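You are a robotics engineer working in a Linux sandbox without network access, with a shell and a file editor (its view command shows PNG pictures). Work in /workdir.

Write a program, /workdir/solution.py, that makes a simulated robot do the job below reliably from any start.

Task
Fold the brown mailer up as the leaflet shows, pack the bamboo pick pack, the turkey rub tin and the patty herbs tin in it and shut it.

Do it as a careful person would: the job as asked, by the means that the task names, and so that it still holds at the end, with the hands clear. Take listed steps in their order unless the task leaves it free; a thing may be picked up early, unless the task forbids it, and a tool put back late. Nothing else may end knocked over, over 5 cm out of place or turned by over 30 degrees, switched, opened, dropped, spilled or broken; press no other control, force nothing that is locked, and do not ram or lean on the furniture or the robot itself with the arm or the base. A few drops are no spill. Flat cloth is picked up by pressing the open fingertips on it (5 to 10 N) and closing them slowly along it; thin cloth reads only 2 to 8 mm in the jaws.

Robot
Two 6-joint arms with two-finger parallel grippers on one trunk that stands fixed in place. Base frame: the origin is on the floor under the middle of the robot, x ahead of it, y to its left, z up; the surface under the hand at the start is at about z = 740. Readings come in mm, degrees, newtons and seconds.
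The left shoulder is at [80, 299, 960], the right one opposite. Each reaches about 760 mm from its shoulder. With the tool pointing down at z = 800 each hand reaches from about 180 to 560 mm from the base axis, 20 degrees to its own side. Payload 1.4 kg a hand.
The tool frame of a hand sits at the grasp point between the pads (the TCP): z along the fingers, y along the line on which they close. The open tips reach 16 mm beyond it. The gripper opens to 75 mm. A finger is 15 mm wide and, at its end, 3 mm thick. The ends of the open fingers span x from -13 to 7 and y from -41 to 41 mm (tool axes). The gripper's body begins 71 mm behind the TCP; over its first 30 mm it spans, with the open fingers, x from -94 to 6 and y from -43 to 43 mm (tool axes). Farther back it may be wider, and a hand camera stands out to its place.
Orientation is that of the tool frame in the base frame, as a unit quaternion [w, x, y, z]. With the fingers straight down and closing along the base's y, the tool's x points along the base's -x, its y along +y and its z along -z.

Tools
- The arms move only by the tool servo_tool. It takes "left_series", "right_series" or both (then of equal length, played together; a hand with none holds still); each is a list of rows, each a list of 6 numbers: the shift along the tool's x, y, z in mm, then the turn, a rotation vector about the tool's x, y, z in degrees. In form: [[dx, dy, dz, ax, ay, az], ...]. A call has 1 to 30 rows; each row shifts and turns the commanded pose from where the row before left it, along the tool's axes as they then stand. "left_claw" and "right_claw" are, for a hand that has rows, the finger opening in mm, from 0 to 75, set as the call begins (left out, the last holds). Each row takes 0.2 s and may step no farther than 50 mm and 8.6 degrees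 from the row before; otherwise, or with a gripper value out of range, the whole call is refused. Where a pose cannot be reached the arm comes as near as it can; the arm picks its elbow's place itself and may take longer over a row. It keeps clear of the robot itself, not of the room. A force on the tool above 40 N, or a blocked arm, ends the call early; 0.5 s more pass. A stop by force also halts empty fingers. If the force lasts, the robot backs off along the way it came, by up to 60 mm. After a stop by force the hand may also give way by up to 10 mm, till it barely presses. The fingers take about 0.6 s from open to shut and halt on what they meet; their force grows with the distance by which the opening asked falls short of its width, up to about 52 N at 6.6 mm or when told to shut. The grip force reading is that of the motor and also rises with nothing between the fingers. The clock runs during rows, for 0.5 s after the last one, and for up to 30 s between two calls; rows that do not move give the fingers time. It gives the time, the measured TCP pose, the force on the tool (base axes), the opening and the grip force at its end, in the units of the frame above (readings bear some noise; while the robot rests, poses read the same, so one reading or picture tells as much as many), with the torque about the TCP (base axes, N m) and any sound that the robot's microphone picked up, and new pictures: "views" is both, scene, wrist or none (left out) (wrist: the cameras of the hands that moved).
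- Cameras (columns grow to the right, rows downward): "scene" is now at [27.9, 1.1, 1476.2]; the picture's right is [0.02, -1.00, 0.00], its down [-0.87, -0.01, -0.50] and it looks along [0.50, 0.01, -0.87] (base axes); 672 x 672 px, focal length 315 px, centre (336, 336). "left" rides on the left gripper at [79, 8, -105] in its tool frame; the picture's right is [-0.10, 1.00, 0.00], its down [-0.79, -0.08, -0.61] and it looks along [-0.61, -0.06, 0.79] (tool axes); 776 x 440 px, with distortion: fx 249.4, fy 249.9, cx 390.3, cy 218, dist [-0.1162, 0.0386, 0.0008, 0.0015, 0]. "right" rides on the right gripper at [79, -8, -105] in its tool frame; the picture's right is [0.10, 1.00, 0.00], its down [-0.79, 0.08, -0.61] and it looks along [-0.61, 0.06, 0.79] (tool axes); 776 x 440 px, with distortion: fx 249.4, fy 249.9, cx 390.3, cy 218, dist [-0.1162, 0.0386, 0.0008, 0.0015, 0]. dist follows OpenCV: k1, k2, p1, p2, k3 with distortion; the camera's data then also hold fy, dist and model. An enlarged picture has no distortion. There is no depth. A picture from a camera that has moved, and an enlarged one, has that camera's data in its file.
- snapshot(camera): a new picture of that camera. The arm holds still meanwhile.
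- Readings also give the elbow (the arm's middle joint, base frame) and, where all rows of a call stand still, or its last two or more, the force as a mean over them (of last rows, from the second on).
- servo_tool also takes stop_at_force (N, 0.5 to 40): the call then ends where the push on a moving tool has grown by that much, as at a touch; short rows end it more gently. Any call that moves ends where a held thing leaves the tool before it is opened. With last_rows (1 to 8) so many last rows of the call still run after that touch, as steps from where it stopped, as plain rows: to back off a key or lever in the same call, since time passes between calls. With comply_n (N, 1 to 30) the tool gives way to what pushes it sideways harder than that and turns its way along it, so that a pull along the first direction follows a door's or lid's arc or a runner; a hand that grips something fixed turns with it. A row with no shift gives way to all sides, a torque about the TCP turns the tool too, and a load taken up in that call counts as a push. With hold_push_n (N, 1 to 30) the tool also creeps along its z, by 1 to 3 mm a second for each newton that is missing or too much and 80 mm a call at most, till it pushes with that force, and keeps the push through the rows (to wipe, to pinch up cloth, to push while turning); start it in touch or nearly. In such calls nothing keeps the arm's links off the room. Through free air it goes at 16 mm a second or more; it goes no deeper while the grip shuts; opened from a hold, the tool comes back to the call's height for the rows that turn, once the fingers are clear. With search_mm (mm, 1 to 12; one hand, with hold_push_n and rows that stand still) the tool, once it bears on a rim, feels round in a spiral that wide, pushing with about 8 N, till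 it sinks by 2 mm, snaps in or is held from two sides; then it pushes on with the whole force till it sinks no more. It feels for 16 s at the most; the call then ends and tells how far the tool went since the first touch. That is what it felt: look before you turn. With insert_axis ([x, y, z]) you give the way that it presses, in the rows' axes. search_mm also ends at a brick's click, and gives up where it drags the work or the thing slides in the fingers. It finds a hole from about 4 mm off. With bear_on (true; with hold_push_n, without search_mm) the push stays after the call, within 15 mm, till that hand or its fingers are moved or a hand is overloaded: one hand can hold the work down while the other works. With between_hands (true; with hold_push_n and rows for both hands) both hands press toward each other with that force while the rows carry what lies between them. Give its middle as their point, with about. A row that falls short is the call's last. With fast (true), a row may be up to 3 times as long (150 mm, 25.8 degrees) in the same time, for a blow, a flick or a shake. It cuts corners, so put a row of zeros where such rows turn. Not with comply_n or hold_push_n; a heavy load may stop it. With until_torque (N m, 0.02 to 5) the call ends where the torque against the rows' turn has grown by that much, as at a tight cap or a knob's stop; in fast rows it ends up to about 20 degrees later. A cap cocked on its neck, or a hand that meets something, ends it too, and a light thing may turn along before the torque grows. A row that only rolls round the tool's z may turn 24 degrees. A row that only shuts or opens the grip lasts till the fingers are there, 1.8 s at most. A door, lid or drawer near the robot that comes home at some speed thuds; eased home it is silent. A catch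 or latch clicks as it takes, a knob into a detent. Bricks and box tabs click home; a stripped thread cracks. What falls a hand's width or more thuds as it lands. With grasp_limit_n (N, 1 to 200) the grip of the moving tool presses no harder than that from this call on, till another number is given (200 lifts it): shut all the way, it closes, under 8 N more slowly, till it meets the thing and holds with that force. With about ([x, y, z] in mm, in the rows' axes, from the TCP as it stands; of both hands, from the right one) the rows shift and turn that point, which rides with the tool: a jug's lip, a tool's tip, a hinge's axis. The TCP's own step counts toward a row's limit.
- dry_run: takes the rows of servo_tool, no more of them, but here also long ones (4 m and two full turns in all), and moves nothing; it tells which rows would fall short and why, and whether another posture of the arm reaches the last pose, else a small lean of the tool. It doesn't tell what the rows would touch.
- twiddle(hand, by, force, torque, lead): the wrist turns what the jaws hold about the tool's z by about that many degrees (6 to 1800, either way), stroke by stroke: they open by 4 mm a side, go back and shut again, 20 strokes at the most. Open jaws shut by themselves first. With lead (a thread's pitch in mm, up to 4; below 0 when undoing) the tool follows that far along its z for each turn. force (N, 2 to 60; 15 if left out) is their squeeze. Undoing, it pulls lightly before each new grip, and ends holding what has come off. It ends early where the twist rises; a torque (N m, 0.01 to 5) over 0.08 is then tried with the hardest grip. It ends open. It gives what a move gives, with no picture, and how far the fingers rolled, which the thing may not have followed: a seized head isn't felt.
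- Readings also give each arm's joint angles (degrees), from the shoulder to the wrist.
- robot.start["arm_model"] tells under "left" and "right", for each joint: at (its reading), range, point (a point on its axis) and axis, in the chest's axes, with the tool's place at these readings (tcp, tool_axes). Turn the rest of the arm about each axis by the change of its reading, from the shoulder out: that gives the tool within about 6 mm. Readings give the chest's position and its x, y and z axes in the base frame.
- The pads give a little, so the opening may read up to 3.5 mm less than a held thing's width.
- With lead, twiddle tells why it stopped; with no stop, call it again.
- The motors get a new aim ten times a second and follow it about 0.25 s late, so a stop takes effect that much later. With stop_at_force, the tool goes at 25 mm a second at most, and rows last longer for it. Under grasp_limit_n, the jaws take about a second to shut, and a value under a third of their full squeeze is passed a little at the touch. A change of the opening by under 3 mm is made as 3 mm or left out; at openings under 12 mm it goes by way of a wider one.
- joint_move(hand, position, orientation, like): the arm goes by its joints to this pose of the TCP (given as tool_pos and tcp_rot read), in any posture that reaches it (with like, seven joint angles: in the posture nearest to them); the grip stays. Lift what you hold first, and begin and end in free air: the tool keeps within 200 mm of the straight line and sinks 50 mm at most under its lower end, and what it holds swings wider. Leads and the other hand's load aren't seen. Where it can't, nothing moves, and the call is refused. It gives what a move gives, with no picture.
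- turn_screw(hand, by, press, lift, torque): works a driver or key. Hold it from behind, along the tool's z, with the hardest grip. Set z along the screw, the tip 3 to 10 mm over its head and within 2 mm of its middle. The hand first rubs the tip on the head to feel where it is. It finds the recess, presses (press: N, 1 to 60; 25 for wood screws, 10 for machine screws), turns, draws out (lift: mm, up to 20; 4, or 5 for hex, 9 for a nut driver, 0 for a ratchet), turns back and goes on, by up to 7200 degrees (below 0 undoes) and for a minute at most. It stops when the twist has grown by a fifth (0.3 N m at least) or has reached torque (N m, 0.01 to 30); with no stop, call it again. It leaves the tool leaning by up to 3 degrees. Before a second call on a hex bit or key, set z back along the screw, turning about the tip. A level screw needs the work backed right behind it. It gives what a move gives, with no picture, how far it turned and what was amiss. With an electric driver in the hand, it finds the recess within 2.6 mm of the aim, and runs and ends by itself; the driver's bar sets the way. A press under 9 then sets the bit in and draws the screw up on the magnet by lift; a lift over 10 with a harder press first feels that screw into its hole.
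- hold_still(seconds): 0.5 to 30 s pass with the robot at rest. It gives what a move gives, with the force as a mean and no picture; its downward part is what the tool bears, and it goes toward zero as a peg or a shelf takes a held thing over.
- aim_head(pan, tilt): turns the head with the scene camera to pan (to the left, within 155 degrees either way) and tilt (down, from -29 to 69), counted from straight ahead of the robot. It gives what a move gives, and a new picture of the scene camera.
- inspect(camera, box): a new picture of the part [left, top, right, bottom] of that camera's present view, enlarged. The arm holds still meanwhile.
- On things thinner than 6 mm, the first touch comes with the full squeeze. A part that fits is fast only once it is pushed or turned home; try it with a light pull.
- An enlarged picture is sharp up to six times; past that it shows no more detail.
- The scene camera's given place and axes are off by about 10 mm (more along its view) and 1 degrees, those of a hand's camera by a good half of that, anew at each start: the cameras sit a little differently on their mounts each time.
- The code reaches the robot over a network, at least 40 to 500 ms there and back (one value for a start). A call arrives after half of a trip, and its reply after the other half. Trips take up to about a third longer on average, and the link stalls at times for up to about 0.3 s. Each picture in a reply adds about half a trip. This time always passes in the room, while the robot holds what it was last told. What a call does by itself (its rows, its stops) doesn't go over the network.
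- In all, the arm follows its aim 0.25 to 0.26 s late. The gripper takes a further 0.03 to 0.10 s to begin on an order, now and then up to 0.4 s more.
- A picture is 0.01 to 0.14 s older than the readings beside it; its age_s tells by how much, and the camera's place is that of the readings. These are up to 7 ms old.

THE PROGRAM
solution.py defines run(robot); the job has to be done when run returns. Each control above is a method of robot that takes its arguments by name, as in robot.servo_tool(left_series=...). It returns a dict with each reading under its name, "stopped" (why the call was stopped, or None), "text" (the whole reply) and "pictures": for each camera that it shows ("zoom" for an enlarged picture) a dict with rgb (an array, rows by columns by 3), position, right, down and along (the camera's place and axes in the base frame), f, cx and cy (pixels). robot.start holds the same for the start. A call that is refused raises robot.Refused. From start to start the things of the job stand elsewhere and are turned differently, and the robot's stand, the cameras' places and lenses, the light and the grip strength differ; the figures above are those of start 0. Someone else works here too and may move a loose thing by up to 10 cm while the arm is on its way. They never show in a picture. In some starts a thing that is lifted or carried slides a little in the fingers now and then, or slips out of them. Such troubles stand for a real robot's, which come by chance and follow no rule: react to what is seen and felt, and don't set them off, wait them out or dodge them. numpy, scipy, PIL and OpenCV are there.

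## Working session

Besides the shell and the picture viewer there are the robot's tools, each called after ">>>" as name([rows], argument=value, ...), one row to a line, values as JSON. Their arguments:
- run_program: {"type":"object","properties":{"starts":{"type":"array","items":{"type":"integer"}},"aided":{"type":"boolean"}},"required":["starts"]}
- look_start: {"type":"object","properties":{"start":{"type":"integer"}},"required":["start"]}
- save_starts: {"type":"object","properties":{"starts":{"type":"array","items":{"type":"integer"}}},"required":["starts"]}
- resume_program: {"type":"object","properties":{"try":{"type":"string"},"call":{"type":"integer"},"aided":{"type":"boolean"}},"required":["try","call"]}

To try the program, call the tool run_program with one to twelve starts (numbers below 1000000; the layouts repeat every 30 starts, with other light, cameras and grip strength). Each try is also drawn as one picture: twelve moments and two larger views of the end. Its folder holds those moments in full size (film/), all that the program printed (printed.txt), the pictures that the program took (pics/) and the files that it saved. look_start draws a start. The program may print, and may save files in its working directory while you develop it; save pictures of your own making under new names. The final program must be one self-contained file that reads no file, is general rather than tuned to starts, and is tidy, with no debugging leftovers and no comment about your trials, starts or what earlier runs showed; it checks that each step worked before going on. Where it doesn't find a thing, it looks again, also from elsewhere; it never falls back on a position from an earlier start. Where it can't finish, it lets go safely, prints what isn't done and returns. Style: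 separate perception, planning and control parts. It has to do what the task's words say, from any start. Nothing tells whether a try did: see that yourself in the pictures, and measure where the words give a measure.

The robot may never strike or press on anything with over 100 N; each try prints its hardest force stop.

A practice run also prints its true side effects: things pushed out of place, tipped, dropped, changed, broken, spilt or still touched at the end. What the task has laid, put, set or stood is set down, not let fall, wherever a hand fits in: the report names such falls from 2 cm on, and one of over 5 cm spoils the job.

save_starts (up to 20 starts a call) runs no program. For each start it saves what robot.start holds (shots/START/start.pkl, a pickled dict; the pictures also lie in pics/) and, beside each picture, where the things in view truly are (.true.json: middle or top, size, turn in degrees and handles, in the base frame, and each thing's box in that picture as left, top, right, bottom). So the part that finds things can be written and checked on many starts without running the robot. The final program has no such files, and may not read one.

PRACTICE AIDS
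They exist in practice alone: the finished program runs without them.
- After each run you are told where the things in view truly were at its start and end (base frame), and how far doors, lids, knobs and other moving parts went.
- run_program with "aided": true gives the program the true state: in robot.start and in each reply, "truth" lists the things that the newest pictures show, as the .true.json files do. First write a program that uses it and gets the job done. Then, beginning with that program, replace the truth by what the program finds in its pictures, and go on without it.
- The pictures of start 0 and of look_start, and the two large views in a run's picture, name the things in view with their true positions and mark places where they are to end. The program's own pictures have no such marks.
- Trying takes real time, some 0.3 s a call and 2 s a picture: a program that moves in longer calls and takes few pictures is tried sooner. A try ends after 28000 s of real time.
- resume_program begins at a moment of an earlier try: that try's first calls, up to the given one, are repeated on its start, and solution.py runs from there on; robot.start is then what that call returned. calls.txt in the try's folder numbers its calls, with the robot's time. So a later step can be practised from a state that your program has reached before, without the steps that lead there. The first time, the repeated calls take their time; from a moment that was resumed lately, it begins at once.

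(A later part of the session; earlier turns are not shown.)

View /tmp/a.png

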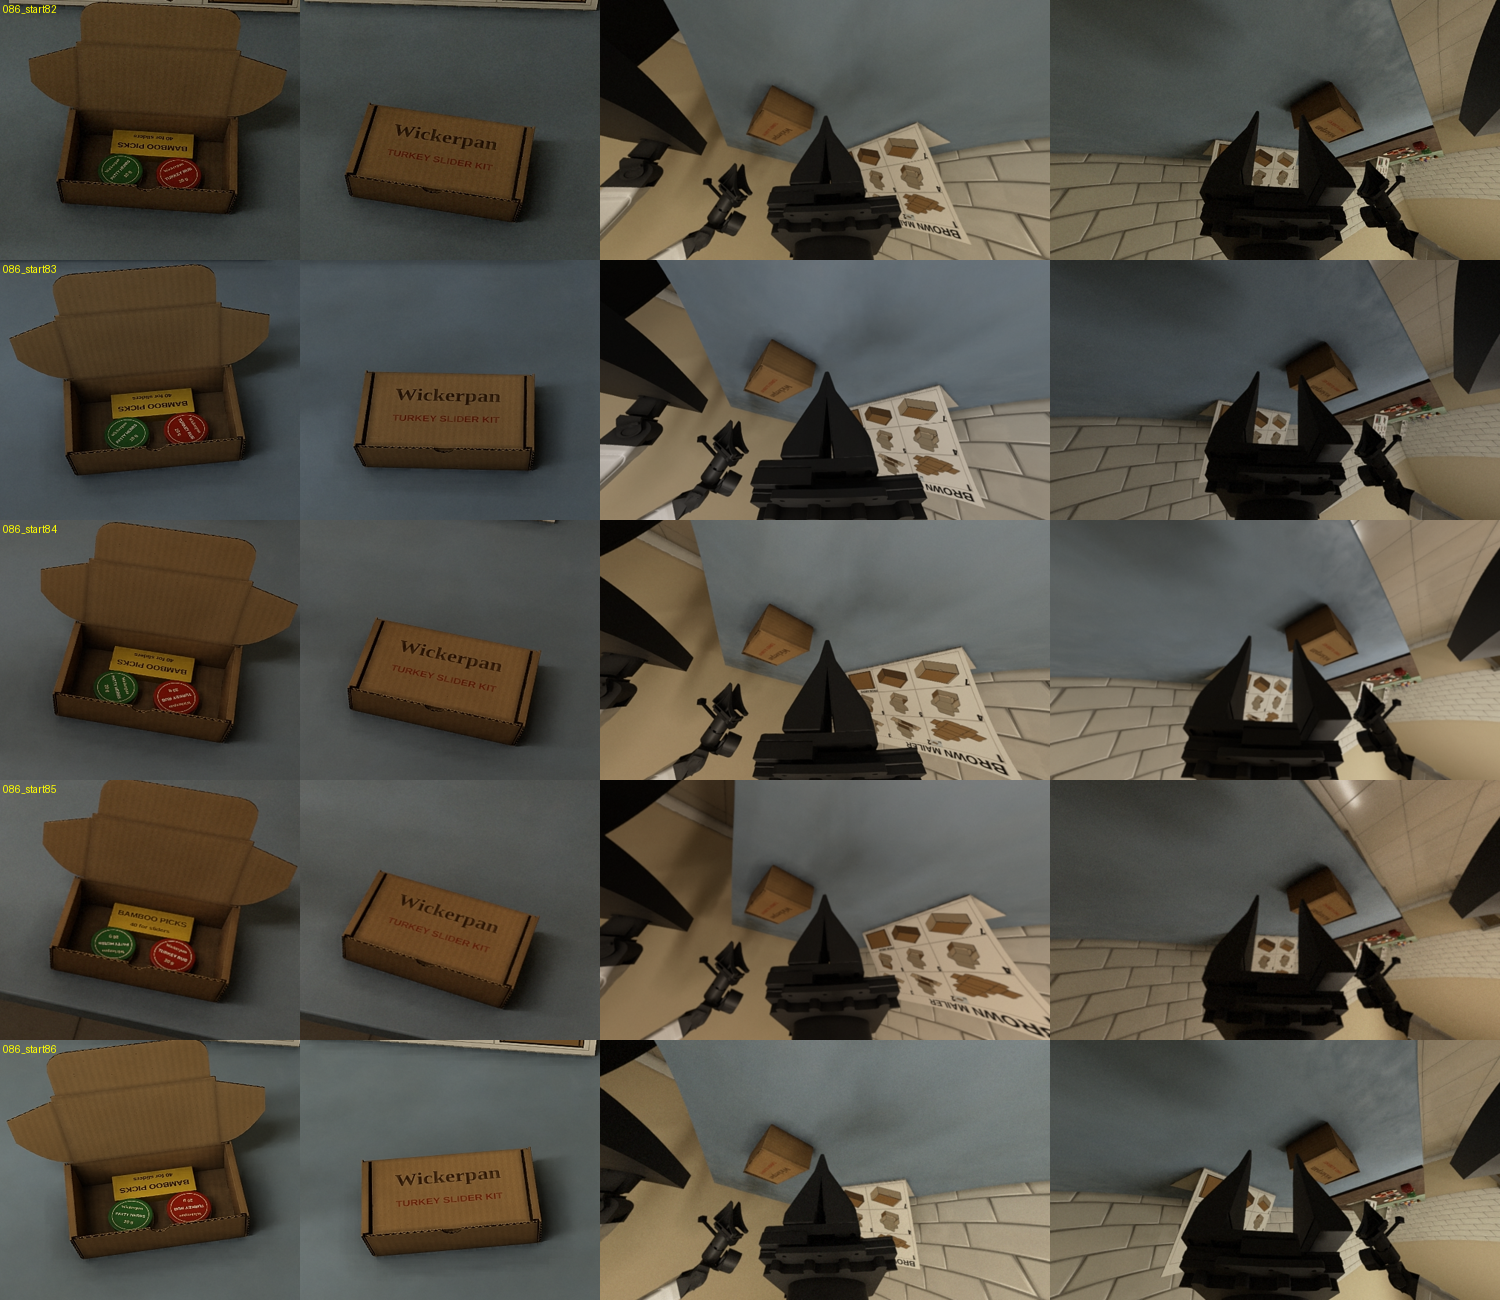

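View /tmp/b.png

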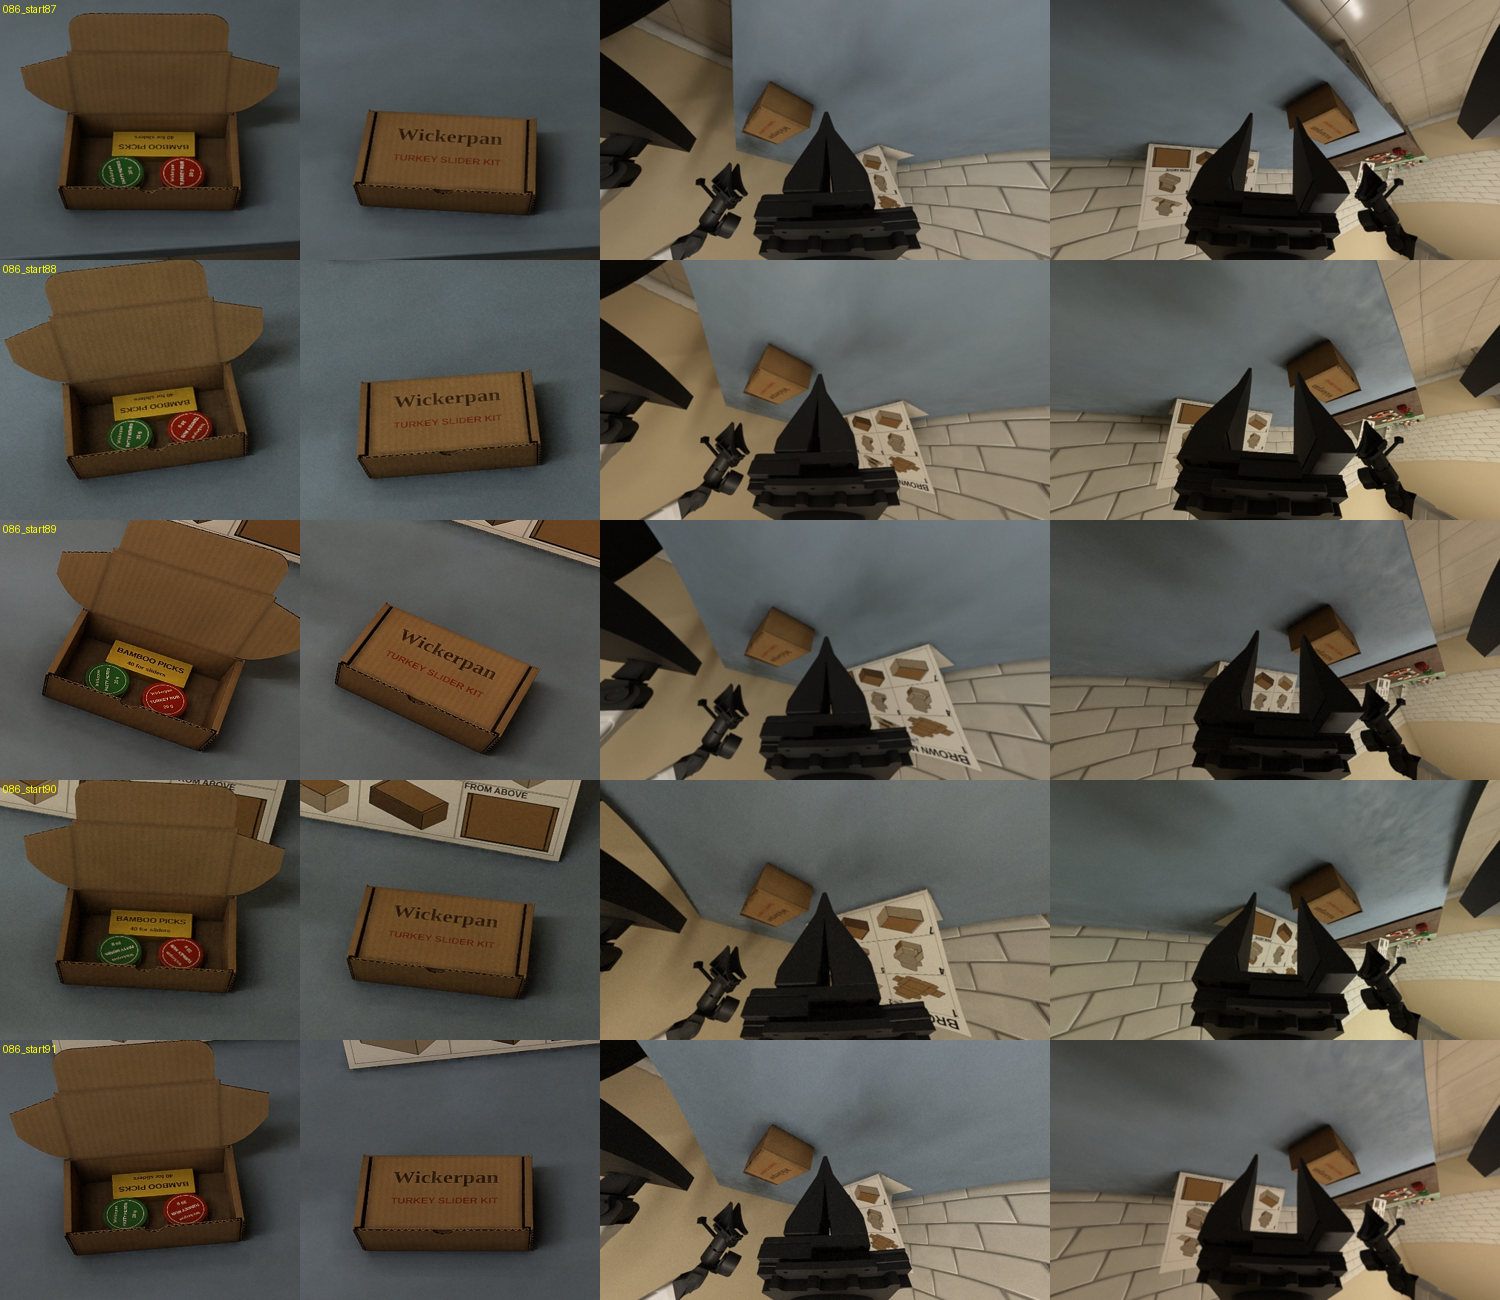

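>>> run_program(starts=[92,93,94,95,96,97,98,99,100,101])

```text
start 92: the program ran to its end; ended at 999 s after 532 calls; force stops 0; side effects: none; picture: runs/087_start92/film.png
truly, at the start (base frame, mm): brown mailer middle [402.0, 73.0, 741.0], turned -95.0 degrees; bamboo pick pack middle [683.0, -179.0, 749.0], turned 89.0 degrees; brown mailer inside top [406.0, 73.0, 743.0], turned -95.0 degrees; turkey rub tin middle [555.0, 317.0, 750.0], turned 122.0 degrees; patty herbs tin middle [694.0, 239.0, 750.0], turned -56.0 degrees; brown mailer right front ear middle [305.0, -39.0, 741.0], turned to -0.0 degrees (shut 90.0, open 0.0); brown mailer right outer wall middle [391.0, -56.0, 741.0], turned to -0.0 degrees (shut 90.0, open 0.0); brown mailer right wall top middle [388.0, -91.0, 741.0], turned to 0.0 degrees (shut 90.0, open 0.0); brown mailer front wall middle [315.0, 81.0, 741.0], turned to -0.0 degrees (shut 90.0, open 0.0); brown mailer right inner wall middle [385.0, -125.0, 741.0], turned to 0.0 degrees (shut 90.0, open 0.0); brown mailer left front ear middle [326.0, 200.0, 741.0], turned to -0.0 degrees (shut 90.0, open 0.0); brown mailer right back ear middle [478.0, -54.0, 741.0], turned to 0.0 degrees (shut 90.0, open 0.0); brown mailer left outer wall middle [413.0, 203.0, 741.0], turned to -0.0 degrees (shut 90.0, open 0.0); brown mailer left wall top middle [416.0, 238.0, 741.0], turned to 0.0 degrees (shut 90.0, open 0.0); brown mailer left inner wall middle [419.0, 272.0, 741.0], turned to 0.0 degrees (shut 90.0, open 0.0); brown mailer back wall middle [490.0, 66.0, 741.0], turned to -0.0 degrees (shut 90.0, open 0.0)
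truly, at the end (base frame, mm): brown mailer right wall top middle [416.0, -91.0, 805.0], turned to 80.7 degrees (shut 90.0, open 0.0); brown mailer left wall top middle [433.0, 98.0, 805.0], turned to 81.1 degrees (shut 90.0, open 0.0); brown mailer right outer wall middle [416.0, -95.0, 773.0], turned to 89.6 degrees (shut 90.0, open 0.0); brown mailer left outer wall middle [434.0, 102.0, 773.0], turned to 89.6 degrees (shut 90.0, open 0.0); brown mailer right inner wall middle [416.0, -88.0, 775.0], turned to 98.6 degrees (shut 90.0, open 0.0); brown mailer left inner wall middle [433.0, 95.0, 775.0], turned to 98.2 degrees (shut 90.0, open 0.0); brown mailer right lid wing middle [418.0, -82.0, 779.0], turned to 92.9 degrees (shut 90.0, open 0.0); brown mailer left lid wing middle [433.0, 90.0, 779.0], turned to 90.4 degrees (shut 90.0, open 0.0); brown mailer front wall middle [368.0, 9.0, 773.0], turned to 89.3 degrees (shut 90.0, open 0.0); brown mailer tuck flap middle [371.0, 8.0, 772.0], turned to 88.7 degrees (shut 90.0, open 0.0)
truly, parts that move: brown mailer right front ear turns from 90 (shut) to 0 (open) degrees: -0 at the start, -0 to 162.4 on the way, 89.5 at the end; brown mailer right outer wall turns from 90 (shut) to 0 (open) degrees: -0 at the start, -0 to 90.4 on the way, 89.6 at the end; brown mailer right wall top turns from 90 (shut) to 0 (open) degrees: 0 at the start, 0 to 90 on the way, 80.7 at the end; brown mailer front wall turns from 90 (shut) to 0 (open) degrees: -0 at the start, -0 to 90.9 on the way, 89.3 at the end; brown mailer right inner wall turns from 90 (shut) to 0 (open) degrees: 0 at the start, 0 to 104.9 on the way, 98.6 at the end; brown mailer left front ear turns from 90 (shut) to 0 (open) degrees: -0 at the start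, -0 to 164.6 on the way, 89.5 at the end; brown mailer right back ear turns from 90 (shut) to 0 (open) degrees: 0 at the start, -51.9 to 162.1 on the way, 89.5 at the end; brown mailer left outer wall turns from 90 (shut) to 0 (open) degrees: -0 at the start, -0 to 90.4 on the way, 89.6 at the end
Trying to pack the patty herbs tin: a move was cut short (stopped in row 3 (left hand): the held thing left the tool; the commanded pose is now the measured one)
The mailer is folded, packed and shut.

start 93: the program ran to its end; ended at 808 s after 502 calls; force stops 0; side effects: none; picture: runs/087_start93/film.png
truly, at the start (base frame, mm): brown mailer middle [429.0, 49.0, 741.0], turned -105.0 degrees; bamboo pick pack middle [516.0, -296.0, 749.0], turned -5.0 degrees; brown mailer inside top [433.0, 48.0, 743.0], turned -105.0 degrees; turkey rub tin middle [603.0, 217.0, 750.0], turned -145.0 degrees; patty herbs tin middle [389.0, 363.0, 750.0], turned 18.0 degrees; brown mailer right front ear middle [315.0, -45.0, 741.0], turned to -0.0 degrees (shut 90.0, open 0.0); brown mailer left front ear middle [375.0, 187.0, 741.0], turned to -0.0 degrees (shut 90.0, open 0.0); brown mailer right outer wall middle [397.0, -77.0, 741.0], turned to -0.0 degrees (shut 90.0, open 0.0); brown mailer front wall middle [344.0, 71.0, 741.0], turned to 0.0 degrees (shut 90.0, open 0.0); brown mailer right wall top middle [388.0, -111.0, 741.0], turned to 0.0 degrees (shut 90.0, open 0.0); brown mailer left wall top middle [471.0, 208.0, 741.0], turned to 0.0 degrees (shut 90.0, open 0.0); brown mailer left outer wall middle [462.0, 175.0, 741.0], turned to -0.0 degrees (shut 90.0, open 0.0); brown mailer right inner wall middle [379.0, -144.0, 741.0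], turned to 0.0 degrees (shut 90.0, open 0.0); brown mailer left inner wall middle [479.0, 242.0, 741.0], turned to 0.0 degrees (shut 90.0, open 0.0); brown mailer right back ear middle [483.0, -89.0, 741.0], turned to 0.0 degrees (shut 90.0, open 0.0); brown mailer left back ear middle [543.0, 143.0, 741.0], turned to 0.0 degrees (shut 90.0, open 0.0)
truly, at the end (base frame, mm): brown mailer right wall top middle [421.0, -106.0, 805.0], turned to 80.9 degrees (shut 90.0, open 0.0); brown mailer left wall top middle [451.0, 82.0, 805.0], turned to 80.5 degrees (shut 90.0, open 0.0); brown mailer right outer wall middle [420.0, -109.0, 773.0], turned to 89.6 degrees (shut 90.0, open 0.0); brown mailer right inner wall middle [421.0, -102.0, 775.0], turned to 98.4 degrees (shut 90.0, open 0.0); brown mailer right lid wing middle [423.0, -98.0, 779.0], turned to 89.3 degrees (shut 90.0, open 0.0); brown mailer left outer wall middle [451.0, 86.0, 773.0], turned to 89.6 degrees (shut 90.0, open 0.0); brown mailer left inner wall middle [450.0, 79.0, 775.0], turned to 98.8 degrees (shut 90.0, open 0.0); brown mailer left lid wing middle [450.0, 75.0, 779.0], turned to 89.1 degrees (shut 90.0, open 0.0); brown mailer front wall middle [380.0, -3.0, 773.0], turned to 89.2 degrees (shut 90.0, open 0.0)
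truly, parts that move: brown mailer right front ear turns from 90 (shut) to 0 (open) degrees: -0 at the start, -0 to 161.1 on the way, 89.5 at the end; brown mailer left front ear turns from 90 (shut) to 0 (open) degrees: -0 at the start, -0 to 169 on the way, 89.5 at the end; brown mailer right outer wall turns from 90 (shut) to 0 (open) degrees: -0 at the start, -0 to 90.4 on the way, 89.6 at the end; brown mailer front wall turns from 90 (shut) to 0 (open) degrees: 0 at the start, 0 to 90.7 on the way, 89.2 at the end; brown mailer right wall top turns from 90 (shut) to 0 (open) degrees: 0 at the start, 0 to 98 on the way, 80.9 at the end; brown mailer left wall top turns from 90 (shut) to 0 (open) degrees: 0 at the start, 0 to 98.1 on the way, 80.5 at the end; brown mailer left outer wall turns from 90 (shut) to 0 (open) degrees: -0 at the start, -0 to 90.4 on the way, 89.6 at the end; brown mailer right inner wall turns from 90 (shut) to 0 (open) degrees: 0 at the start, 0 to 111 on the way, 98.4 at the end
The mailer is folded, packed and shut.

start 94: the program ran to its end; ended at 1062 s after 567 calls; force stops 0; side effects: none; picture: runs/087_start94/film.png
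truly, at the start (base frame, mm): brown mailer middle [499.0, -43.0, 741.0], turned 150.0 degrees; bamboo pick pack middle [439.0, -454.0, 749.0], turned -17.0 degrees; brown mailer inside top [497.0, -46.0, 743.0], turned 150.0 degrees; turkey rub tin middle [436.0, 249.0, 750.0], turned -65.0 degrees; patty herbs tin middle [341.0, 241.0, 750.0], turned -113.0 degrees; brown mailer right inner wall middle [327.0, 58.0, 741.0], turned to 0.0 degrees (shut 90.0, open 0.0); brown mailer right wall top middle [357.0, 40.0, 741.0], turned to 0.0 degrees (shut 90.0, open 0.0); brown mailer right outer wall middle [387.0, 23.0, 741.0], turned to -0.0 degrees (shut 90.0, open 0.0); brown mailer right front ear middle [439.0, 92.0, 741.0], turned to -0.0 degrees (shut 90.0, open 0.0); brown mailer right lid wing middle [315.0, -138.0, 741.0], turned to 0.0 degrees (shut 90.0, open 0.0); brown mailer right back ear middle [352.0, -57.0, 741.0], turned to 0.0 degrees (shut 90.0, open 0.0); brown mailer lid middle [411.0, -193.0, 741.0], turned to -0.0 degrees (shut 90.0, open 0.0); brown mailer back wall middle [454.0, -119.0, 741.0], turned to -0.0 degrees (shut 90.0, open 0.0); brown mailer tuck flap middle [369.0, -265.0, 741.0], turned to -0.0 degrees (shut 90.0, open 0.0); brown mailer front wall middle [543.0, 33.0, 741.0], turned to 0.0 degrees (shut 90.0, open 0.0); brown mailer left lid wing middle [506.0, -250.0, 741.0], turned to 0.0 degrees (shut 90.0, open 0.0)
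truly, at the end (base frame, mm): brown mailer right wall top middle [405.0, -94.0, 805.0], turned to 80.8 degrees (shut 90.0, open 0.0); brown mailer right outer wall middle [404.0, -97.0, 773.0], turned to 89.6 degrees (shut 90.0, open 0.0); brown mailer right inner wall middle [405.0, -90.0, 775.0], turned to 98.5 degrees (shut 90.0, open 0.0); brown mailer right lid wing middle [407.0, -86.0, 779.0], turned to 91.3 degrees (shut 90.0, open 0.0); brown mailer left wall top middle [433.0, 94.0, 805.0], turned to 79.9 degrees (shut 90.0, open 0.0); brown mailer left outer wall middle [433.0, 97.0, 773.0], turned to 89.6 degrees (shut 90.0, open 0.0); brown mailer left inner wall middle [432.0, 90.0, 775.0], turned to 99.4 degrees (shut 90.0, open 0.0); brown mailer left lid wing middle [432.0, 86.0, 779.0], turned to 89.8 degrees (shut 90.0, open 0.0)
truly, parts that move: brown mailer right inner wall turns from 90 (shut) to 0 (open) degrees: 0 at the start, 0 to 109.9 on the way, 98.5 at the end; brown mailer right wall top turns from 90 (shut) to 0 (open) degrees: 0 at the start, 0 to 97.8 on the way, 80.8 at the end; brown mailer right outer wall turns from 90 (shut) to 0 (open) degrees: -0 at the start, -0 to 90.4 on the way, 89.6 at the end; brown mailer right front ear turns from 90 (shut) to 0 (open) degrees: -0 at the start, -0 to 164.3 on the way, 89.5 at the end; brown mailer right lid wing turns from 90 (shut) to 0 (open) degrees: 0 at the start, -1.6 to 162 on the way, 91.3 at the end; brown mailer right back ear turns from 90 (shut) to 0 (open) degrees: 0 at the start, -49.2 to 158.8 on the way, 89.5 at the end; brown mailer lid turns from 90 (shut) to 0 (open) degrees: -0 at the start, -33.1 to 91.2 on the way, 91.2 at the end; brown mailer back wall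 turns from 90 (shut) to 0 (open) degrees: -0 at the start, -0 to 154 on the way, 91.2 at the end
The mailer is folded, packed and shut.

start 95: the program ran to its end; ended at 766 s after 557 calls; force stops 0; side effects: none; picture: runs/087_start95/film.png
truly, at the start (base frame, mm): brown mailer middle [437.0, -40.0, 741.0], turned -177.0 degrees; bamboo pick pack middle [281.0, -362.0, 749.0], turned 81.0 degrees; brown mailer inside top [437.0, -44.0, 743.0], turned -177.0 degrees; turkey rub tin middle [516.0, 178.0, 750.0], turned 57.0 degrees; patty herbs tin middle [360.0, 211.0, 750.0], turned -125.0 degrees; brown mailer right back ear middle [322.0, -133.0, 741.0], turned to 0.0 degrees (shut 90.0, open 0.0); brown mailer right front ear middle [312.0, 40.0, 741.0], turned to -0.0 degrees (shut 90.0, open 0.0); brown mailer right lid wing middle [336.0, -221.0, 741.0], turned to 0.0 degrees (shut 90.0, open 0.0); brown mailer back wall middle [441.0, -128.0, 741.0], turned to -0.0 degrees (shut 90.0, open 0.0); brown mailer lid middle [446.0, -214.0, 741.0], turned to -0.0 degrees (shut 90.0, open 0.0); brown mailer front wall middle [432.0, 47.0, 741.0], turned to 0.0 degrees (shut 90.0, open 0.0); brown mailer right outer wall middle [307.0, -47.0, 741.0], turned to -0.0 degrees (shut 90.0, open 0.0); brown mailer right wall top middle [272.0, -49.0, 741.0], turned to 0.0 degrees (shut 90.0, open 0.0); brown mailer right inner wall middle [238.0, -51.0, 741.0], turned to 0.0 degrees (shut 90.0, open 0.0); brown mailer tuck flap middle [451.0, -297.0, 741.0], turned to -0.0 degrees (shut 90.0, open 0.0); brown mailer left lid wing middle [556.0, -209.0, 741.0], turned to 0.0 degrees (shut 90.0, open 0.0)
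truly, at the end (base frame, mm): brown mailer right wall top middle [420.0, -109.0, 805.0], turned to 80.8 degrees (shut 90.0, open 0.0); brown mailer left wall top middle [448.0, 80.0, 805.0], turned to 81.2 degrees (shut 90.0, open 0.0); brown mailer right outer wall middle [419.0, -112.0, 773.0], turned to 89.6 degrees (shut 90.0, open 0.0); brown mailer right inner wall middle [420.0, -105.0, 775.0], turned to 98.5 degrees (shut 90.0, open 0.0); brown mailer right lid wing middle [422.0, -101.0, 779.0], turned to 89.1 degrees (shut 90.0, open 0.0); brown mailer left outer wall middle [448.0, 83.0, 773.0], turned to 89.6 degrees (shut 90.0, open 0.0); brown mailer left inner wall middle [447.0, 76.0, 775.0], turned to 98.1 degrees (shut 90.0, open 0.0); brown mailer left lid wing middle [448.0, 72.0, 779.0], turned to 89.1 degrees (shut 90.0, open 0.0)
truly, parts that move: brown mailer right back ear turns from 90 (shut) to 0 (open) degrees: 0 at the start, -49.1 to 159.2 on the way, 89.5 at the end; brown mailer right front ear turns from 90 (shut) to 0 (open) degrees: -0 at the start, -0 to 162.3 on the way, 89.5 at the end; brown mailer right lid wing turns from 90 (shut) to 0 (open) degrees: 0 at the start, 0 to 159.8 on the way, 89.1 at the end; brown mailer back wall turns from 90 (shut) to 0 (open) degrees: -0 at the start, -0 to 154.1 on the way, 91.2 at the end; brown mailer lid turns from 90 (shut) to 0 (open) degrees: -0 at the start, -33.4 to 91.2 on the way, 91.2 at the end; brown mailer front wall turns from 90 (shut) to 0 (open) degrees: 0 at the start, -0.2 to 90.5 on the way, 89.2 at the end; brown mailer right outer wall turns from 90 (shut) to 0 (open) degrees: -0 at the start, -0 to 90.4 on the way, 89.6 at the end; brown mailer right wall top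 turns from 90 (shut) to 0 (open) degrees: 0 at the start, 0 to 94.5 on the way, 80.8 at the end
The mailer is folded, packed and shut.

start 96: the program ran to its end; ended at 720 s after 517 calls; force stops 0; side effects: none; picture: runs/087_start96/film.png
truly, at the start (base frame, mm): brown mailer middle [406.0, -168.0, 741.0], turned -100.0 degrees; bamboo pick pack middle [498.0, -500.0, 749.0], turned -166.0 degrees; brown mailer inside top [410.0, -168.0, 743.0], turned -100.0 degrees; turkey rub tin middle [397.0, 121.0, 750.0], turned 66.0 degrees; patty herbs tin middle [530.0, 182.0, 750.0], turned 107.0 degrees; brown mailer right wall top middle [376.0, -330.0, 741.0], turned to 0.0 degrees (shut 90.0, open 0.0); brown mailer right inner wall middle [370.0, -364.0, 741.0], turned to 0.0 degrees (shut 90.0, open 0.0); brown mailer right outer wall middle [382.0, -296.0, 741.0], turned to -0.0 degrees (shut 90.0, open 0.0); brown mailer right front ear middle [299.0, -270.0, 741.0], turned to -0.0 degrees (shut 90.0, open 0.0); brown mailer right back ear middle [469.0, -301.0, 741.0], turned to 0.0 degrees (shut 90.0, open 0.0); brown mailer front wall middle [320.0, -152.0, 741.0], turned to 0.0 degrees (shut 90.0, open 0.0); brown mailer right lid wing middle [558.0, -308.0, 741.0], turned to 0.0 degrees (shut 90.0, open 0.0); brown mailer back wall middle [493.0, -184.0, 741.0], turned to -0.0 degrees (shut 90.0, open 0.0); brown mailer lid middle [577.0, -199.0, 741.0], turned to -0.0 degrees (shut 90.0, open 0.0); brown mailer left outer wall middle [429.0, -40.0, 741.0], turned to -0.0 degrees (shut 90.0, open 0.0); brown mailer left front ear middle [342.0, -34.0, 741.0], turned to -0.0 degrees (shut 90.0, open 0.0)
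truly, at the end (base frame, mm): brown mailer middle [467.0, 1.0, 741.0], turned -101.0 degrees; brown mailer right wall top middle [448.0, -92.0, 805.0], turned to 80.5 degrees (shut 90.0, open 0.0); brown mailer right outer wall middle [447.0, -95.0, 773.0], turned to 89.6 degrees (shut 90.0, open 0.0); brown mailer left wall top middle [485.0, 95.0, 805.0], turned to 80.3 degrees (shut 90.0, open 0.0); brown mailer right inner wall middle [449.0, -88.0, 775.0], turned to 98.8 degrees (shut 90.0, open 0.0); brown mailer right lid wing middle [451.0, -84.0, 779.0], turned to 90.1 degrees (shut 90.0, open 0.0); brown mailer left outer wall middle [486.0, 98.0, 773.0], turned to 89.6 degrees (shut 90.0, open 0.0); brown mailer left inner wall middle [484.0, 91.0, 775.0], turned to 98.9 degrees (shut 90.0, open 0.0); brown mailer left lid wing middle [485.0, 87.0, 779.0], turned to 89.1 degrees (shut 90.0, open 0.0); brown mailer front wall middle [411.0, 12.0, 773.0], turned to 89.2 degrees (shut 90.0, open 0.0); brown mailer tuck flap middle [414.0, 12.0, 772.0], turned to 88.4 degrees (shut 90.0, open 0.0)
truly, parts that move: brown mailer right wall top turns from 90 (shut) to 0 (open) degrees: 0 at the start, 0 to 97.2 on the way, 80.5 at the end; brown mailer right inner wall turns from 90 (shut) to 0 (open) degrees: 0 at the start, 0 to 109.5 on the way, 98.8 at the end; brown mailer right outer wall turns from 90 (shut) to 0 (open) degrees: -0 at the start, -0 to 90.4 on the way, 89.6 at the end; brown mailer right front ear turns from 90 (shut) to 0 (open) degrees: -0 at the start, -0 to 161.6 on the way, 89.5 at the end; brown mailer right back ear turns from 90 (shut) to 0 (open) degrees: 0 at the start, -51.1 to 160.5 on the way, 89.5 at the end; brown mailer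 front wall turns from 90 (shut) to 0 (open) degrees: 0 at the start, 0 to 91.1 on the way, 89.2 at the end; brown mailer right lid wing turns from 90 (shut) to 0 (open) degrees: 0 at the start, -0.1 to 163 on the way, 90.1 at the end; brown mailer back wall turns from 90 (shut) to 0 (open) degrees: -0 at the start, -0 to 154.8 on the way, 91.2 at the end
The mailer is folded, packed and shut.

start 97: the program ran to its end; ended at 805 s after 523 calls; force stops 0; side effects: none; picture: runs/087_start97/film.png
truly, at the start (base frame, mm): brown mailer middle [335.0, -148.0, 741.0], turned -92.0 degrees; bamboo pick pack middle [462.0, -415.0, 749.0], turned 144.0 degrees; brown mailer inside top [339.0, -148.0, 743.0], turned -92.0 degrees; turkey rub tin middle [324.0, 147.0, 750.0], turned 25.0 degrees; patty herbs tin middle [423.0, 174.0, 750.0], turned -139.0 degrees; brown mailer left front ear middle [253.0, -25.0, 741.0], turned to -0.0 degrees (shut 90.0, open 0.0); brown mailer right outer wall middle [331.0, -278.0, 741.0], turned to -0.0 degrees (shut 90.0, open 0.0); brown mailer left wall top middle [341.0, 17.0, 741.0], turned to 0.0 degrees (shut 90.0, open 0.0); brown mailer left inner wall middle [342.0, 51.0, 741.0], turned to 0.0 degrees (shut 90.0, open 0.0); brown mailer left outer wall middle [340.0, -18.0, 741.0], turned to -0.0 degrees (shut 90.0, open 0.0); brown mailer right wall top middle [330.0, -313.0, 741.0], turned to 0.0 degrees (shut 90.0, open 0.0); brown mailer right front ear middle [245.0, -265.0, 741.0], turned to -0.0 degrees (shut 90.0, open 0.0); brown mailer right back ear middle [418.0, -271.0, 741.0], turned to 0.0 degrees (shut 90.0, open 0.0); brown mailer front wall middle [248.0, -145.0, 741.0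], turned to 0.0 degrees (shut 90.0, open 0.0); brown mailer back wall middle [424.0, -151.0, 741.0], turned to -0.0 degrees (shut 90.0, open 0.0); brown mailer right inner wall middle [329.0, -347.0, 741.0], turned to 0.0 degrees (shut 90.0, open 0.0)
truly, at the end (base frame, mm): brown mailer right wall top middle [423.0, -100.0, 805.0], turned to 81.1 degrees (shut 90.0, open 0.0); brown mailer right outer wall middle [423.0, -103.0, 773.0], turned to 89.6 degrees (shut 90.0, open 0.0); brown mailer left wall top middle [444.0, 90.0, 805.0], turned to 80.3 degrees (shut 90.0, open 0.0); brown mailer right inner wall middle [424.0, -96.0, 775.0], turned to 98.2 degrees (shut 90.0, open 0.0); brown mailer right lid wing middle [425.0, -90.0, 779.0], turned to 93.0 degrees (shut 90.0, open 0.0); brown mailer left outer wall middle [444.0, 93.0, 773.0], turned to 89.6 degrees (shut 90.0, open 0.0); brown mailer left inner wall middle [444.0, 86.0, 775.0], turned to 98.9 degrees (shut 90.0, open 0.0); brown mailer left lid wing middle [444.0, 81.0, 779.0], turned to 92.0 degrees (shut 90.0, open 0.0)
truly, parts that move: brown mailer left front ear turns from 90 (shut) to 0 (open) degrees: -0 at the start, -0 to 162.1 on the way, 89.5 at the end; brown mailer right outer wall turns from 90 (shut) to 0 (open) degrees: -0 at the start, -0 to 90.4 on the way, 89.6 at the end; brown mailer left wall top turns from 90 (shut) to 0 (open) degrees: 0 at the start, 0 to 98.1 on the way, 80.3 at the end; brown mailer left inner wall turns from 90 (shut) to 0 (open) degrees: 0 at the start, 0 to 109.3 on the way, 98.9 at the end; brown mailer left outer wall turns from 90 (shut) to 0 (open) degrees: -0 at the start, -0 to 90.4 on the way, 89.6 at the end; brown mailer right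 wall top turns from 90 (shut) to 0 (open) degrees: 0 at the start, 0 to 98 on the way, 81.1 at the end; brown mailer right front ear turns from 90 (shut) to 0 (open) degrees: -0 at the start, -0 to 161.2 on the way, 89.5 at the end; brown mailer right back ear turns from 90 (shut) to 0 (open) degrees: 0 at the start, -49 to 164.5 on the way, 89.5 at the end
The mailer is folded, packed and shut.

start 98: the program ran to its end; ended at 770 s after 515 calls; force stops 0; side effects: none; picture: runs/087_start98/film.png
truly, at the start (base frame, mm): brown mailer middle [329.0, 107.0, 741.0], turned -101.0 degrees; bamboo pick pack middle [495.0, -155.0, 749.0], turned -100.0 degrees; brown mailer inside top [333.0, 106.0, 743.0], turned -101.0 degrees; turkey rub tin middle [416.0, 393.0, 750.0], turned 94.0 degrees; patty herbs tin middle [311.0, 419.0, 750.0], turned -155.0 degrees; brown mailer right outer wall middle [304.0, -21.0, 741.0], turned to -0.0 degrees (shut 90.0, open 0.0); brown mailer right front ear middle [221.0, 5.0, 741.0], turned to -0.0 degrees (shut 90.0, open 0.0); brown mailer left inner wall middle [367.0, 302.0, 741.0], turned to 0.0 degrees (shut 90.0, open 0.0); brown mailer right wall top middle [298.0, -55.0, 741.0], turned to 0.0 degrees (shut 90.0, open 0.0); brown mailer left wall top middle [360.0, 269.0, 741.0], turned to 0.0 degrees (shut 90.0, open 0.0); brown mailer right inner wall middle [291.0, -89.0, 741.0], turned to 0.0 degrees (shut 90.0, open 0.0); brown mailer front wall middle [243.0, 123.0, 741.0], turned to 0.0 degrees (shut 90.0, open 0.0); brown mailer right back ear middle [391.0, -28.0, 741.0], turned to 0.0 degrees (shut 90.0, open 0.0); brown mailer left outer wall middle [354.0, 234.0, 741.0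], turned to -0.0 degrees (shut 90.0, open 0.0); brown mailer left front ear middle [267.0, 241.0, 741.0], turned to -0.0 degrees (shut 90.0, open 0.0); brown mailer back wall middle [416.0, 90.0, 741.0], turned to -0.0 degrees (shut 90.0, open 0.0)
truly, at the end (base frame, mm): brown mailer right wall top middle [421.0, -90.0, 805.0], turned to 79.8 degrees (shut 90.0, open 0.0); brown mailer left wall top middle [445.0, 99.0, 805.0], turned to 81.2 degrees (shut 90.0, open 0.0); brown mailer right outer wall middle [421.0, -94.0, 773.0], turned to 89.6 degrees (shut 90.0, open 0.0); brown mailer right inner wall middle [422.0, -87.0, 775.0], turned to 99.4 degrees (shut 90.0, open 0.0); brown mailer right lid wing middle [423.0, -82.0, 779.0], turned to 90.0 degrees (shut 90.0, open 0.0); brown mailer left outer wall middle [445.0, 102.0, 773.0], turned to 89.6 degrees (shut 90.0, open 0.0); brown mailer left inner wall middle [444.0, 95.0, 775.0], turned to 98.1 degrees (shut 90.0, open 0.0); brown mailer left lid wing middle [444.0, 91.0, 779.0], turned to 89.2 degrees (shut 90.0, open 0.0); brown mailer front wall middle [376.0, 11.0, 773.0], turned to 89.2 degrees (shut 90.0, open 0.0); brown mailer tuck flap middle [379.0, 11.0, 772.0], turned to 88.3 degrees (shut 90.0, open 0.0)
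truly, parts that move: brown mailer right outer wall turns from 90 (shut) to 0 (open) degrees: -0 at the start, -0 to 90.4 on the way, 89.6 at the end; brown mailer right front ear turns from 90 (shut) to 0 (open) degrees: -0 at the start, -0 to 162.9 on the way, 89.5 at the end; brown mailer left inner wall turns from 90 (shut) to 0 (open) degrees: 0 at the start, 0 to 110.4 on the way, 98.1 at the end; brown mailer right wall top turns from 90 (shut) to 0 (open) degrees: 0 at the start, -0.1 to 93.1 on the way, 79.8 at the end; brown mailer left wall top turns from 90 (shut) to 0 (open) degrees: 0 at the start, 0 to 98.1 on the way, 81.2 at the end; brown mailer right inner wall turns from 90 (shut) to 0 (open) degrees: 0 at the start, 0 to 108.1 on the way, 99.4 at the end; brown mailer front wall turns from 90 (shut) to 0 (open) degrees: 0 at the start, 0 to 91.2 on the way, 89.2 at the end; brown mailer right back ear turns from 90 (shut) to 0 (open) degrees: 0 at the start, -51.3 to 157.9 on the way, 89.5 at the end
Trying to pack the turkey rub tin: a move was cut short (stopped in row 8 (left hand): the held thing left the tool; the commanded pose is now the measured one)
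The mailer is folded, packed and shut.

start 99: the program ran to its end; ended at 708 s after 503 calls; force stops 0; side effects: none; picture: runs/087_start99/film.png
truly, at the start (base frame, mm): brown mailer middle [469.0, 72.0, 741.0], turned -106.0 degrees; bamboo pick pack middle [495.0, -243.0, 749.0], turned 62.0 degrees; brown mailer inside top [473.0, 71.0, 743.0], turned -106.0 degrees; turkey rub tin middle [356.0, 432.0, 750.0], turned -14.0 degrees; patty herbs tin middle [536.0, 377.0, 750.0], turned 88.0 degrees; brown mailer right front ear middle [353.0, -20.0, 741.0], turned to -0.0 degrees (shut 90.0, open 0.0); brown mailer front wall middle [384.0, 96.0, 741.0], turned to 0.0 degrees (shut 90.0, open 0.0); brown mailer right outer wall middle [434.0, -53.0, 741.0], turned to -0.0 degrees (shut 90.0, open 0.0); brown mailer right wall top middle [424.0, -87.0, 741.0], turned to 0.0 degrees (shut 90.0, open 0.0); brown mailer right inner wall middle [415.0, -120.0, 741.0], turned to 0.0 degrees (shut 90.0, open 0.0); brown mailer right back ear middle [520.0, -67.0, 741.0], turned to 0.0 degrees (shut 90.0, open 0.0); brown mailer left front ear middle [418.0, 211.0, 741.0], turned to -0.0 degrees (shut 90.0, open 0.0); brown mailer back wall middle [554.0, 48.0, 741.0], turned to -0.0 degrees (shut 90.0, open 0.0); brown mailer left outer wall middle [504.0, 197.0, 741.0], turned to -0.0 degrees (shut 90.0, open 0.0); brown mailer right lid wing middle [607.0, -81.0, 741.0], turned to 0.0 degrees (shut 90.0, open 0.0); brown mailer left wall top middle [513.0, 231.0, 741.0], turned to 0.0 degrees (shut 90.0, open 0.0)
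truly, at the end (base frame, mm): brown mailer right wall top middle [416.0, -97.0, 805.0], turned to 80.1 degrees (shut 90.0, open 0.0); brown mailer right outer wall middle [416.0, -100.0, 773.0], turned to 89.6 degrees (shut 90.0, open 0.0); brown mailer right inner wall middle [416.0, -93.0, 775.0], turned to 99.2 degrees (shut 90.0, open 0.0); brown mailer left wall top middle [436.0, 92.0, 805.0], turned to 80.3 degrees (shut 90.0, open 0.0); brown mailer right lid wing middle [418.0, -89.0, 779.0], turned to 89.3 degrees (shut 90.0, open 0.0); brown mailer left outer wall middle [437.0, 95.0, 773.0], turned to 89.6 degrees (shut 90.0, open 0.0); brown mailer left inner wall middle [436.0, 88.0, 775.0], turned to 99.0 degrees (shut 90.0, open 0.0); brown mailer left lid wing middle [436.0, 84.0, 779.0], turned to 89.1 degrees (shut 90.0, open 0.0)
truly, parts that move: brown mailer right front ear turns from 90 (shut) to 0 (open) degrees: -0 at the start, -0 to 163.3 on the way, 89.5 at the end; brown mailer front wall turns from 90 (shut) to 0 (open) degrees: 0 at the start, 0 to 90.6 on the way, 89.2 at the end; brown mailer right outer wall turns from 90 (shut) to 0 (open) degrees: -0 at the start, -0 to 90.4 on the way, 89.6 at the end; brown mailer right wall top turns from 90 (shut) to 0 (open) degrees: 0 at the start, 0 to 96.9 on the way, 80.1 at the end; brown mailer right inner wall turns from 90 (shut) to 0 (open) degrees: 0 at the start, 0 to 110.3 on the way, 99.2 at the end; brown mailer right back ear turns from 90 (shut) to 0 (open) degrees: 0 at the start, -50.4 to 162 on the way, 89.5 at the end; brown mailer left front ear turns from 90 (shut) to 0 (open) degrees: -0 at the start, -0 to 164.5 on the way, 89.5 at the end; brown mailer back wall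 turns from 90 (shut) to 0 (open) degrees: -0 at the start, -0 to 154.3 on the way, 91.2 at the end
The mailer is folded, packed and shut.

start 100: the program ran to its end; ended at 964 s after 601 calls; force stops 0; side effects: none; picture: runs/087_start100/film.png
truly, at the start (base frame, mm): brown mailer middle [369.0, 30.0, 741.0], turned -144.0 degrees; bamboo pick pack middle [417.0, -372.0, 749.0], turned 156.0 degrees; brown mailer inside top [372.0, 27.0, 743.0], turned -144.0 degrees; turkey rub tin middle [456.0, 281.0, 750.0], turned -32.0 degrees; patty herbs tin middle [331.0, 307.0, 750.0], turned 52.0 degrees; brown mailer left front ear middle [415.0, 171.0, 741.0], turned to -0.0 degrees (shut 90.0, open 0.0); brown mailer front wall middle [318.0, 101.0, 741.0], turned to 0.0 degrees (shut 90.0, open 0.0); brown mailer right outer wall middle [264.0, -46.0, 741.0], turned to -0.0 degrees (shut 90.0, open 0.0); brown mailer right wall top middle [236.0, -67.0, 741.0], turned to -0.0 degrees (shut 90.0, open 0.0); brown mailer right inner wall middle [208.0, -87.0, 741.0], turned to -0.0 degrees (shut 90.0, open 0.0); brown mailer right back ear middle [323.0, -110.0, 741.0], turned to 0.0 degrees (shut 90.0, open 0.0); brown mailer right front ear middle [221.0, 30.0, 741.0], turned to -0.0 degrees (shut 90.0, open 0.0); brown mailer left outer wall middle [474.0, 107.0, 741.0], turned to -0.0 degrees (shut 90.0, open 0.0); brown mailer left wall top middle [503.0, 127.0, 741.0], turned to 0.0 degrees (shut 90.0, open 0.0); brown mailer left inner wall middle [530.0, 147.0, 741.0], turned to 0.0 degrees (shut 90.0, open 0.0); brown mailer back wall middle [421.0, -41.0, 741.0], turned to -0.0 degrees (shut 90.0, open 0.0)
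truly, at the end (base frame, mm): brown mailer right wall top middle [419.0, -100.0, 805.0], turned to 81.0 degrees (shut 90.0, open 0.0); brown mailer left wall top middle [442.0, 89.0, 805.0], turned to 80.3 degrees (shut 90.0, open 0.0); brown mailer right outer wall middle [419.0, -103.0, 773.0], turned to 89.6 degrees (shut 90.0, open 0.0); brown mailer right inner wall middle [420.0, -96.0, 775.0], turned to 98.3 degrees (shut 90.0, open 0.0); brown mailer right lid wing middle [421.0, -92.0, 779.0], turned to 89.6 degrees (shut 90.0, open 0.0); brown mailer left outer wall middle [443.0, 92.0, 773.0], turned to 89.6 degrees (shut 90.0, open 0.0); brown mailer left inner wall middle [442.0, 85.0, 775.0], turned to 99.0 degrees (shut 90.0, open 0.0); brown mailer left lid wing middle [442.0, 81.0, 779.0], turned to 90.1 degrees (shut 90.0, open 0.0)
truly, parts that move: brown mailer left front ear turns from 90 (shut) to 0 (open) degrees: -0 at the start, -0 to 162.7 on the way, 89.5 at the end; brown mailer front wall turns from 90 (shut) to 0 (open) degrees: 0 at the start, 0 to 90.6 on the way, 89.2 at the end; brown mailer right outer wall turns from 90 (shut) to 0 (open) degrees: -0 at the start, -0 to 90.4 on the way, 89.6 at the end; brown mailer right wall top turns from 90 (shut) to 0 (open) degrees: -0 at the start, -0 to 96.3 on the way, 81 at the end; brown mailer right inner wall turns from 90 (shut) to 0 (open) degrees: -0 at the start, -0 to 109.5 on the way, 98.3 at the end; brown mailer right back ear turns from 90 (shut) to 0 (open) degrees: 0 at the start, -41.6 to 160 on the way, 89.5 at the end; brown mailer right front ear turns from 90 (shut) to 0 (open) degrees: -0 at the start, -0 to 163.3 on the way, 89.5 at the end; brown mailer left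 outer wall turns from 90 (shut) to 0 (open) degrees: -0 at the start, -0 to 90.4 on the way, 89.6 at the end
Trying to pack the bamboo pick pack: a move was cut short (stopped in row 18 (right hand): the held thing left the tool; the commanded pose is now the measured one)
Trying to pack the turkey rub tin: a move was cut short (stopped in row 1 (left hand): the held thing left the tool; the commanded pose is now the measured one)
The mailer is folded, packed and shut.

start 101: the program ran to its end; ended at 762 s after 545 calls; force stops 0; side effects: none; picture: runs/087_start101/film.png
truly, at the start (base frame, mm): brown mailer middle [452.0, 11.0, 741.0], turned -74.0 degrees; bamboo pick pack middle [562.0, -300.0, 749.0], turned 132.0 degrees; brown mailer inside top [456.0, 12.0, 743.0], turned -74.0 degrees; turkey rub tin middle [592.0, 252.0, 750.0], turned -80.0 degrees; patty herbs tin middle [520.0, 358.0, 750.0], turned 161.0 degrees; brown mailer right front ear middle [402.0, -129.0, 741.0], turned to -0.0 degrees (shut 90.0, open 0.0); brown mailer front wall middle [368.0, -14.0, 741.0], turned to 0.0 degrees (shut 90.0, open 0.0); brown mailer right outer wall middle [488.0, -114.0, 741.0], turned to -0.0 degrees (shut 90.0, open 0.0); brown mailer right wall top middle [498.0, -147.0, 741.0], turned to 0.0 degrees (shut 90.0, open 0.0); brown mailer right inner wall middle [508.0, -180.0, 741.0], turned to 0.0 degrees (shut 90.0, open 0.0); brown mailer left front ear middle [335.0, 102.0, 741.0], turned to -0.0 degrees (shut 90.0, open 0.0); brown mailer right back ear middle [569.0, -80.0, 741.0], turned to 0.0 degrees (shut 90.0, open 0.0); brown mailer back wall middle [537.0, 36.0, 741.0], turned to -0.0 degrees (shut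 90.0, open 0.0); brown mailer left outer wall middle [416.0, 136.0, 741.0], turned to -0.0 degrees (shut 90.0, open 0.0); brown mailer left wall top middle [406.0, 169.0, 741.0], turned to 0.0 degrees (shut 90.0, open 0.0); brown mailer left back ear middle [501.0, 150.0, 741.0], turned to 0.0 degrees (shut 90.0, open 0.0)
truly, at the end (base frame, mm): brown mailer middle [461.0, -5.0, 741.0], turned -99.0 degrees; brown mailer right wall top middle [447.0, -99.0, 805.0], turned to 80.9 degrees (shut 90.0, open 0.0); brown mailer right outer wall middle [446.0, -102.0, 773.0], turned to 89.6 degrees (shut 90.0, open 0.0); brown mailer left wall top middle [475.0, 89.0, 805.0], turned to 81.2 degrees (shut 90.0, open 0.0); brown mailer right inner wall middle [447.0, -95.0, 775.0], turned to 98.4 degrees (shut 90.0, open 0.0); brown mailer right lid wing middle [449.0, -91.0, 779.0], turned to 89.9 degrees (shut 90.0, open 0.0); brown mailer left outer wall middle [475.0, 93.0, 773.0], turned to 89.6 degrees (shut 90.0, open 0.0); brown mailer left inner wall middle [474.0, 86.0, 775.0], turned to 98.0 degrees (shut 90.0, open 0.0); brown mailer left lid wing middle [475.0, 82.0, 779.0], turned to 89.1 degrees (shut 90.0, open 0.0)
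truly, parts that move: brown mailer right front ear turns from 90 (shut) to 0 (open) degrees: -0 at the start, -0 to 161.3 on the way, 89.5 at the end; brown mailer front wall turns from 90 (shut) to 0 (open) degrees: 0 at the start, 0 to 91.1 on the way, 89.2 at the end; brown mailer right outer wall turns from 90 (shut) to 0 (open) degrees: -0 at the start, -0 to 90.4 on the way, 89.6 at the end; brown mailer right wall top turns from 90 (shut) to 0 (open) degrees: 0 at the start, 0 to 92.2 on the way, 80.9 at the end; brown mailer right inner wall turns from 90 (shut) to 0 (open) degrees: 0 at the start, 0 to 108.7 on the way, 98.4 at the end; brown mailer left front ear turns from 90 (shut) to 0 (open) degrees: -0 at the start, -0 to 166.2 on the way, 89.5 at the end; brown mailer right back ear turns from 90 (shut) to 0 (open) degrees: 0 at the start, -45.1 to 158.2 on the way, 89.5 at the end; brown mailer back wall turns from 90 (shut) to 0 (open) degrees: -0 at the start, -0 to 152.8 on the way, 91.2 at the end
Trying to pack the turkey rub tin: a move was cut short (stopped in row 10 (left hand): the held thing left the tool; the commanded pose is now the measured one)
The mailer is folded, packed and shut.
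```

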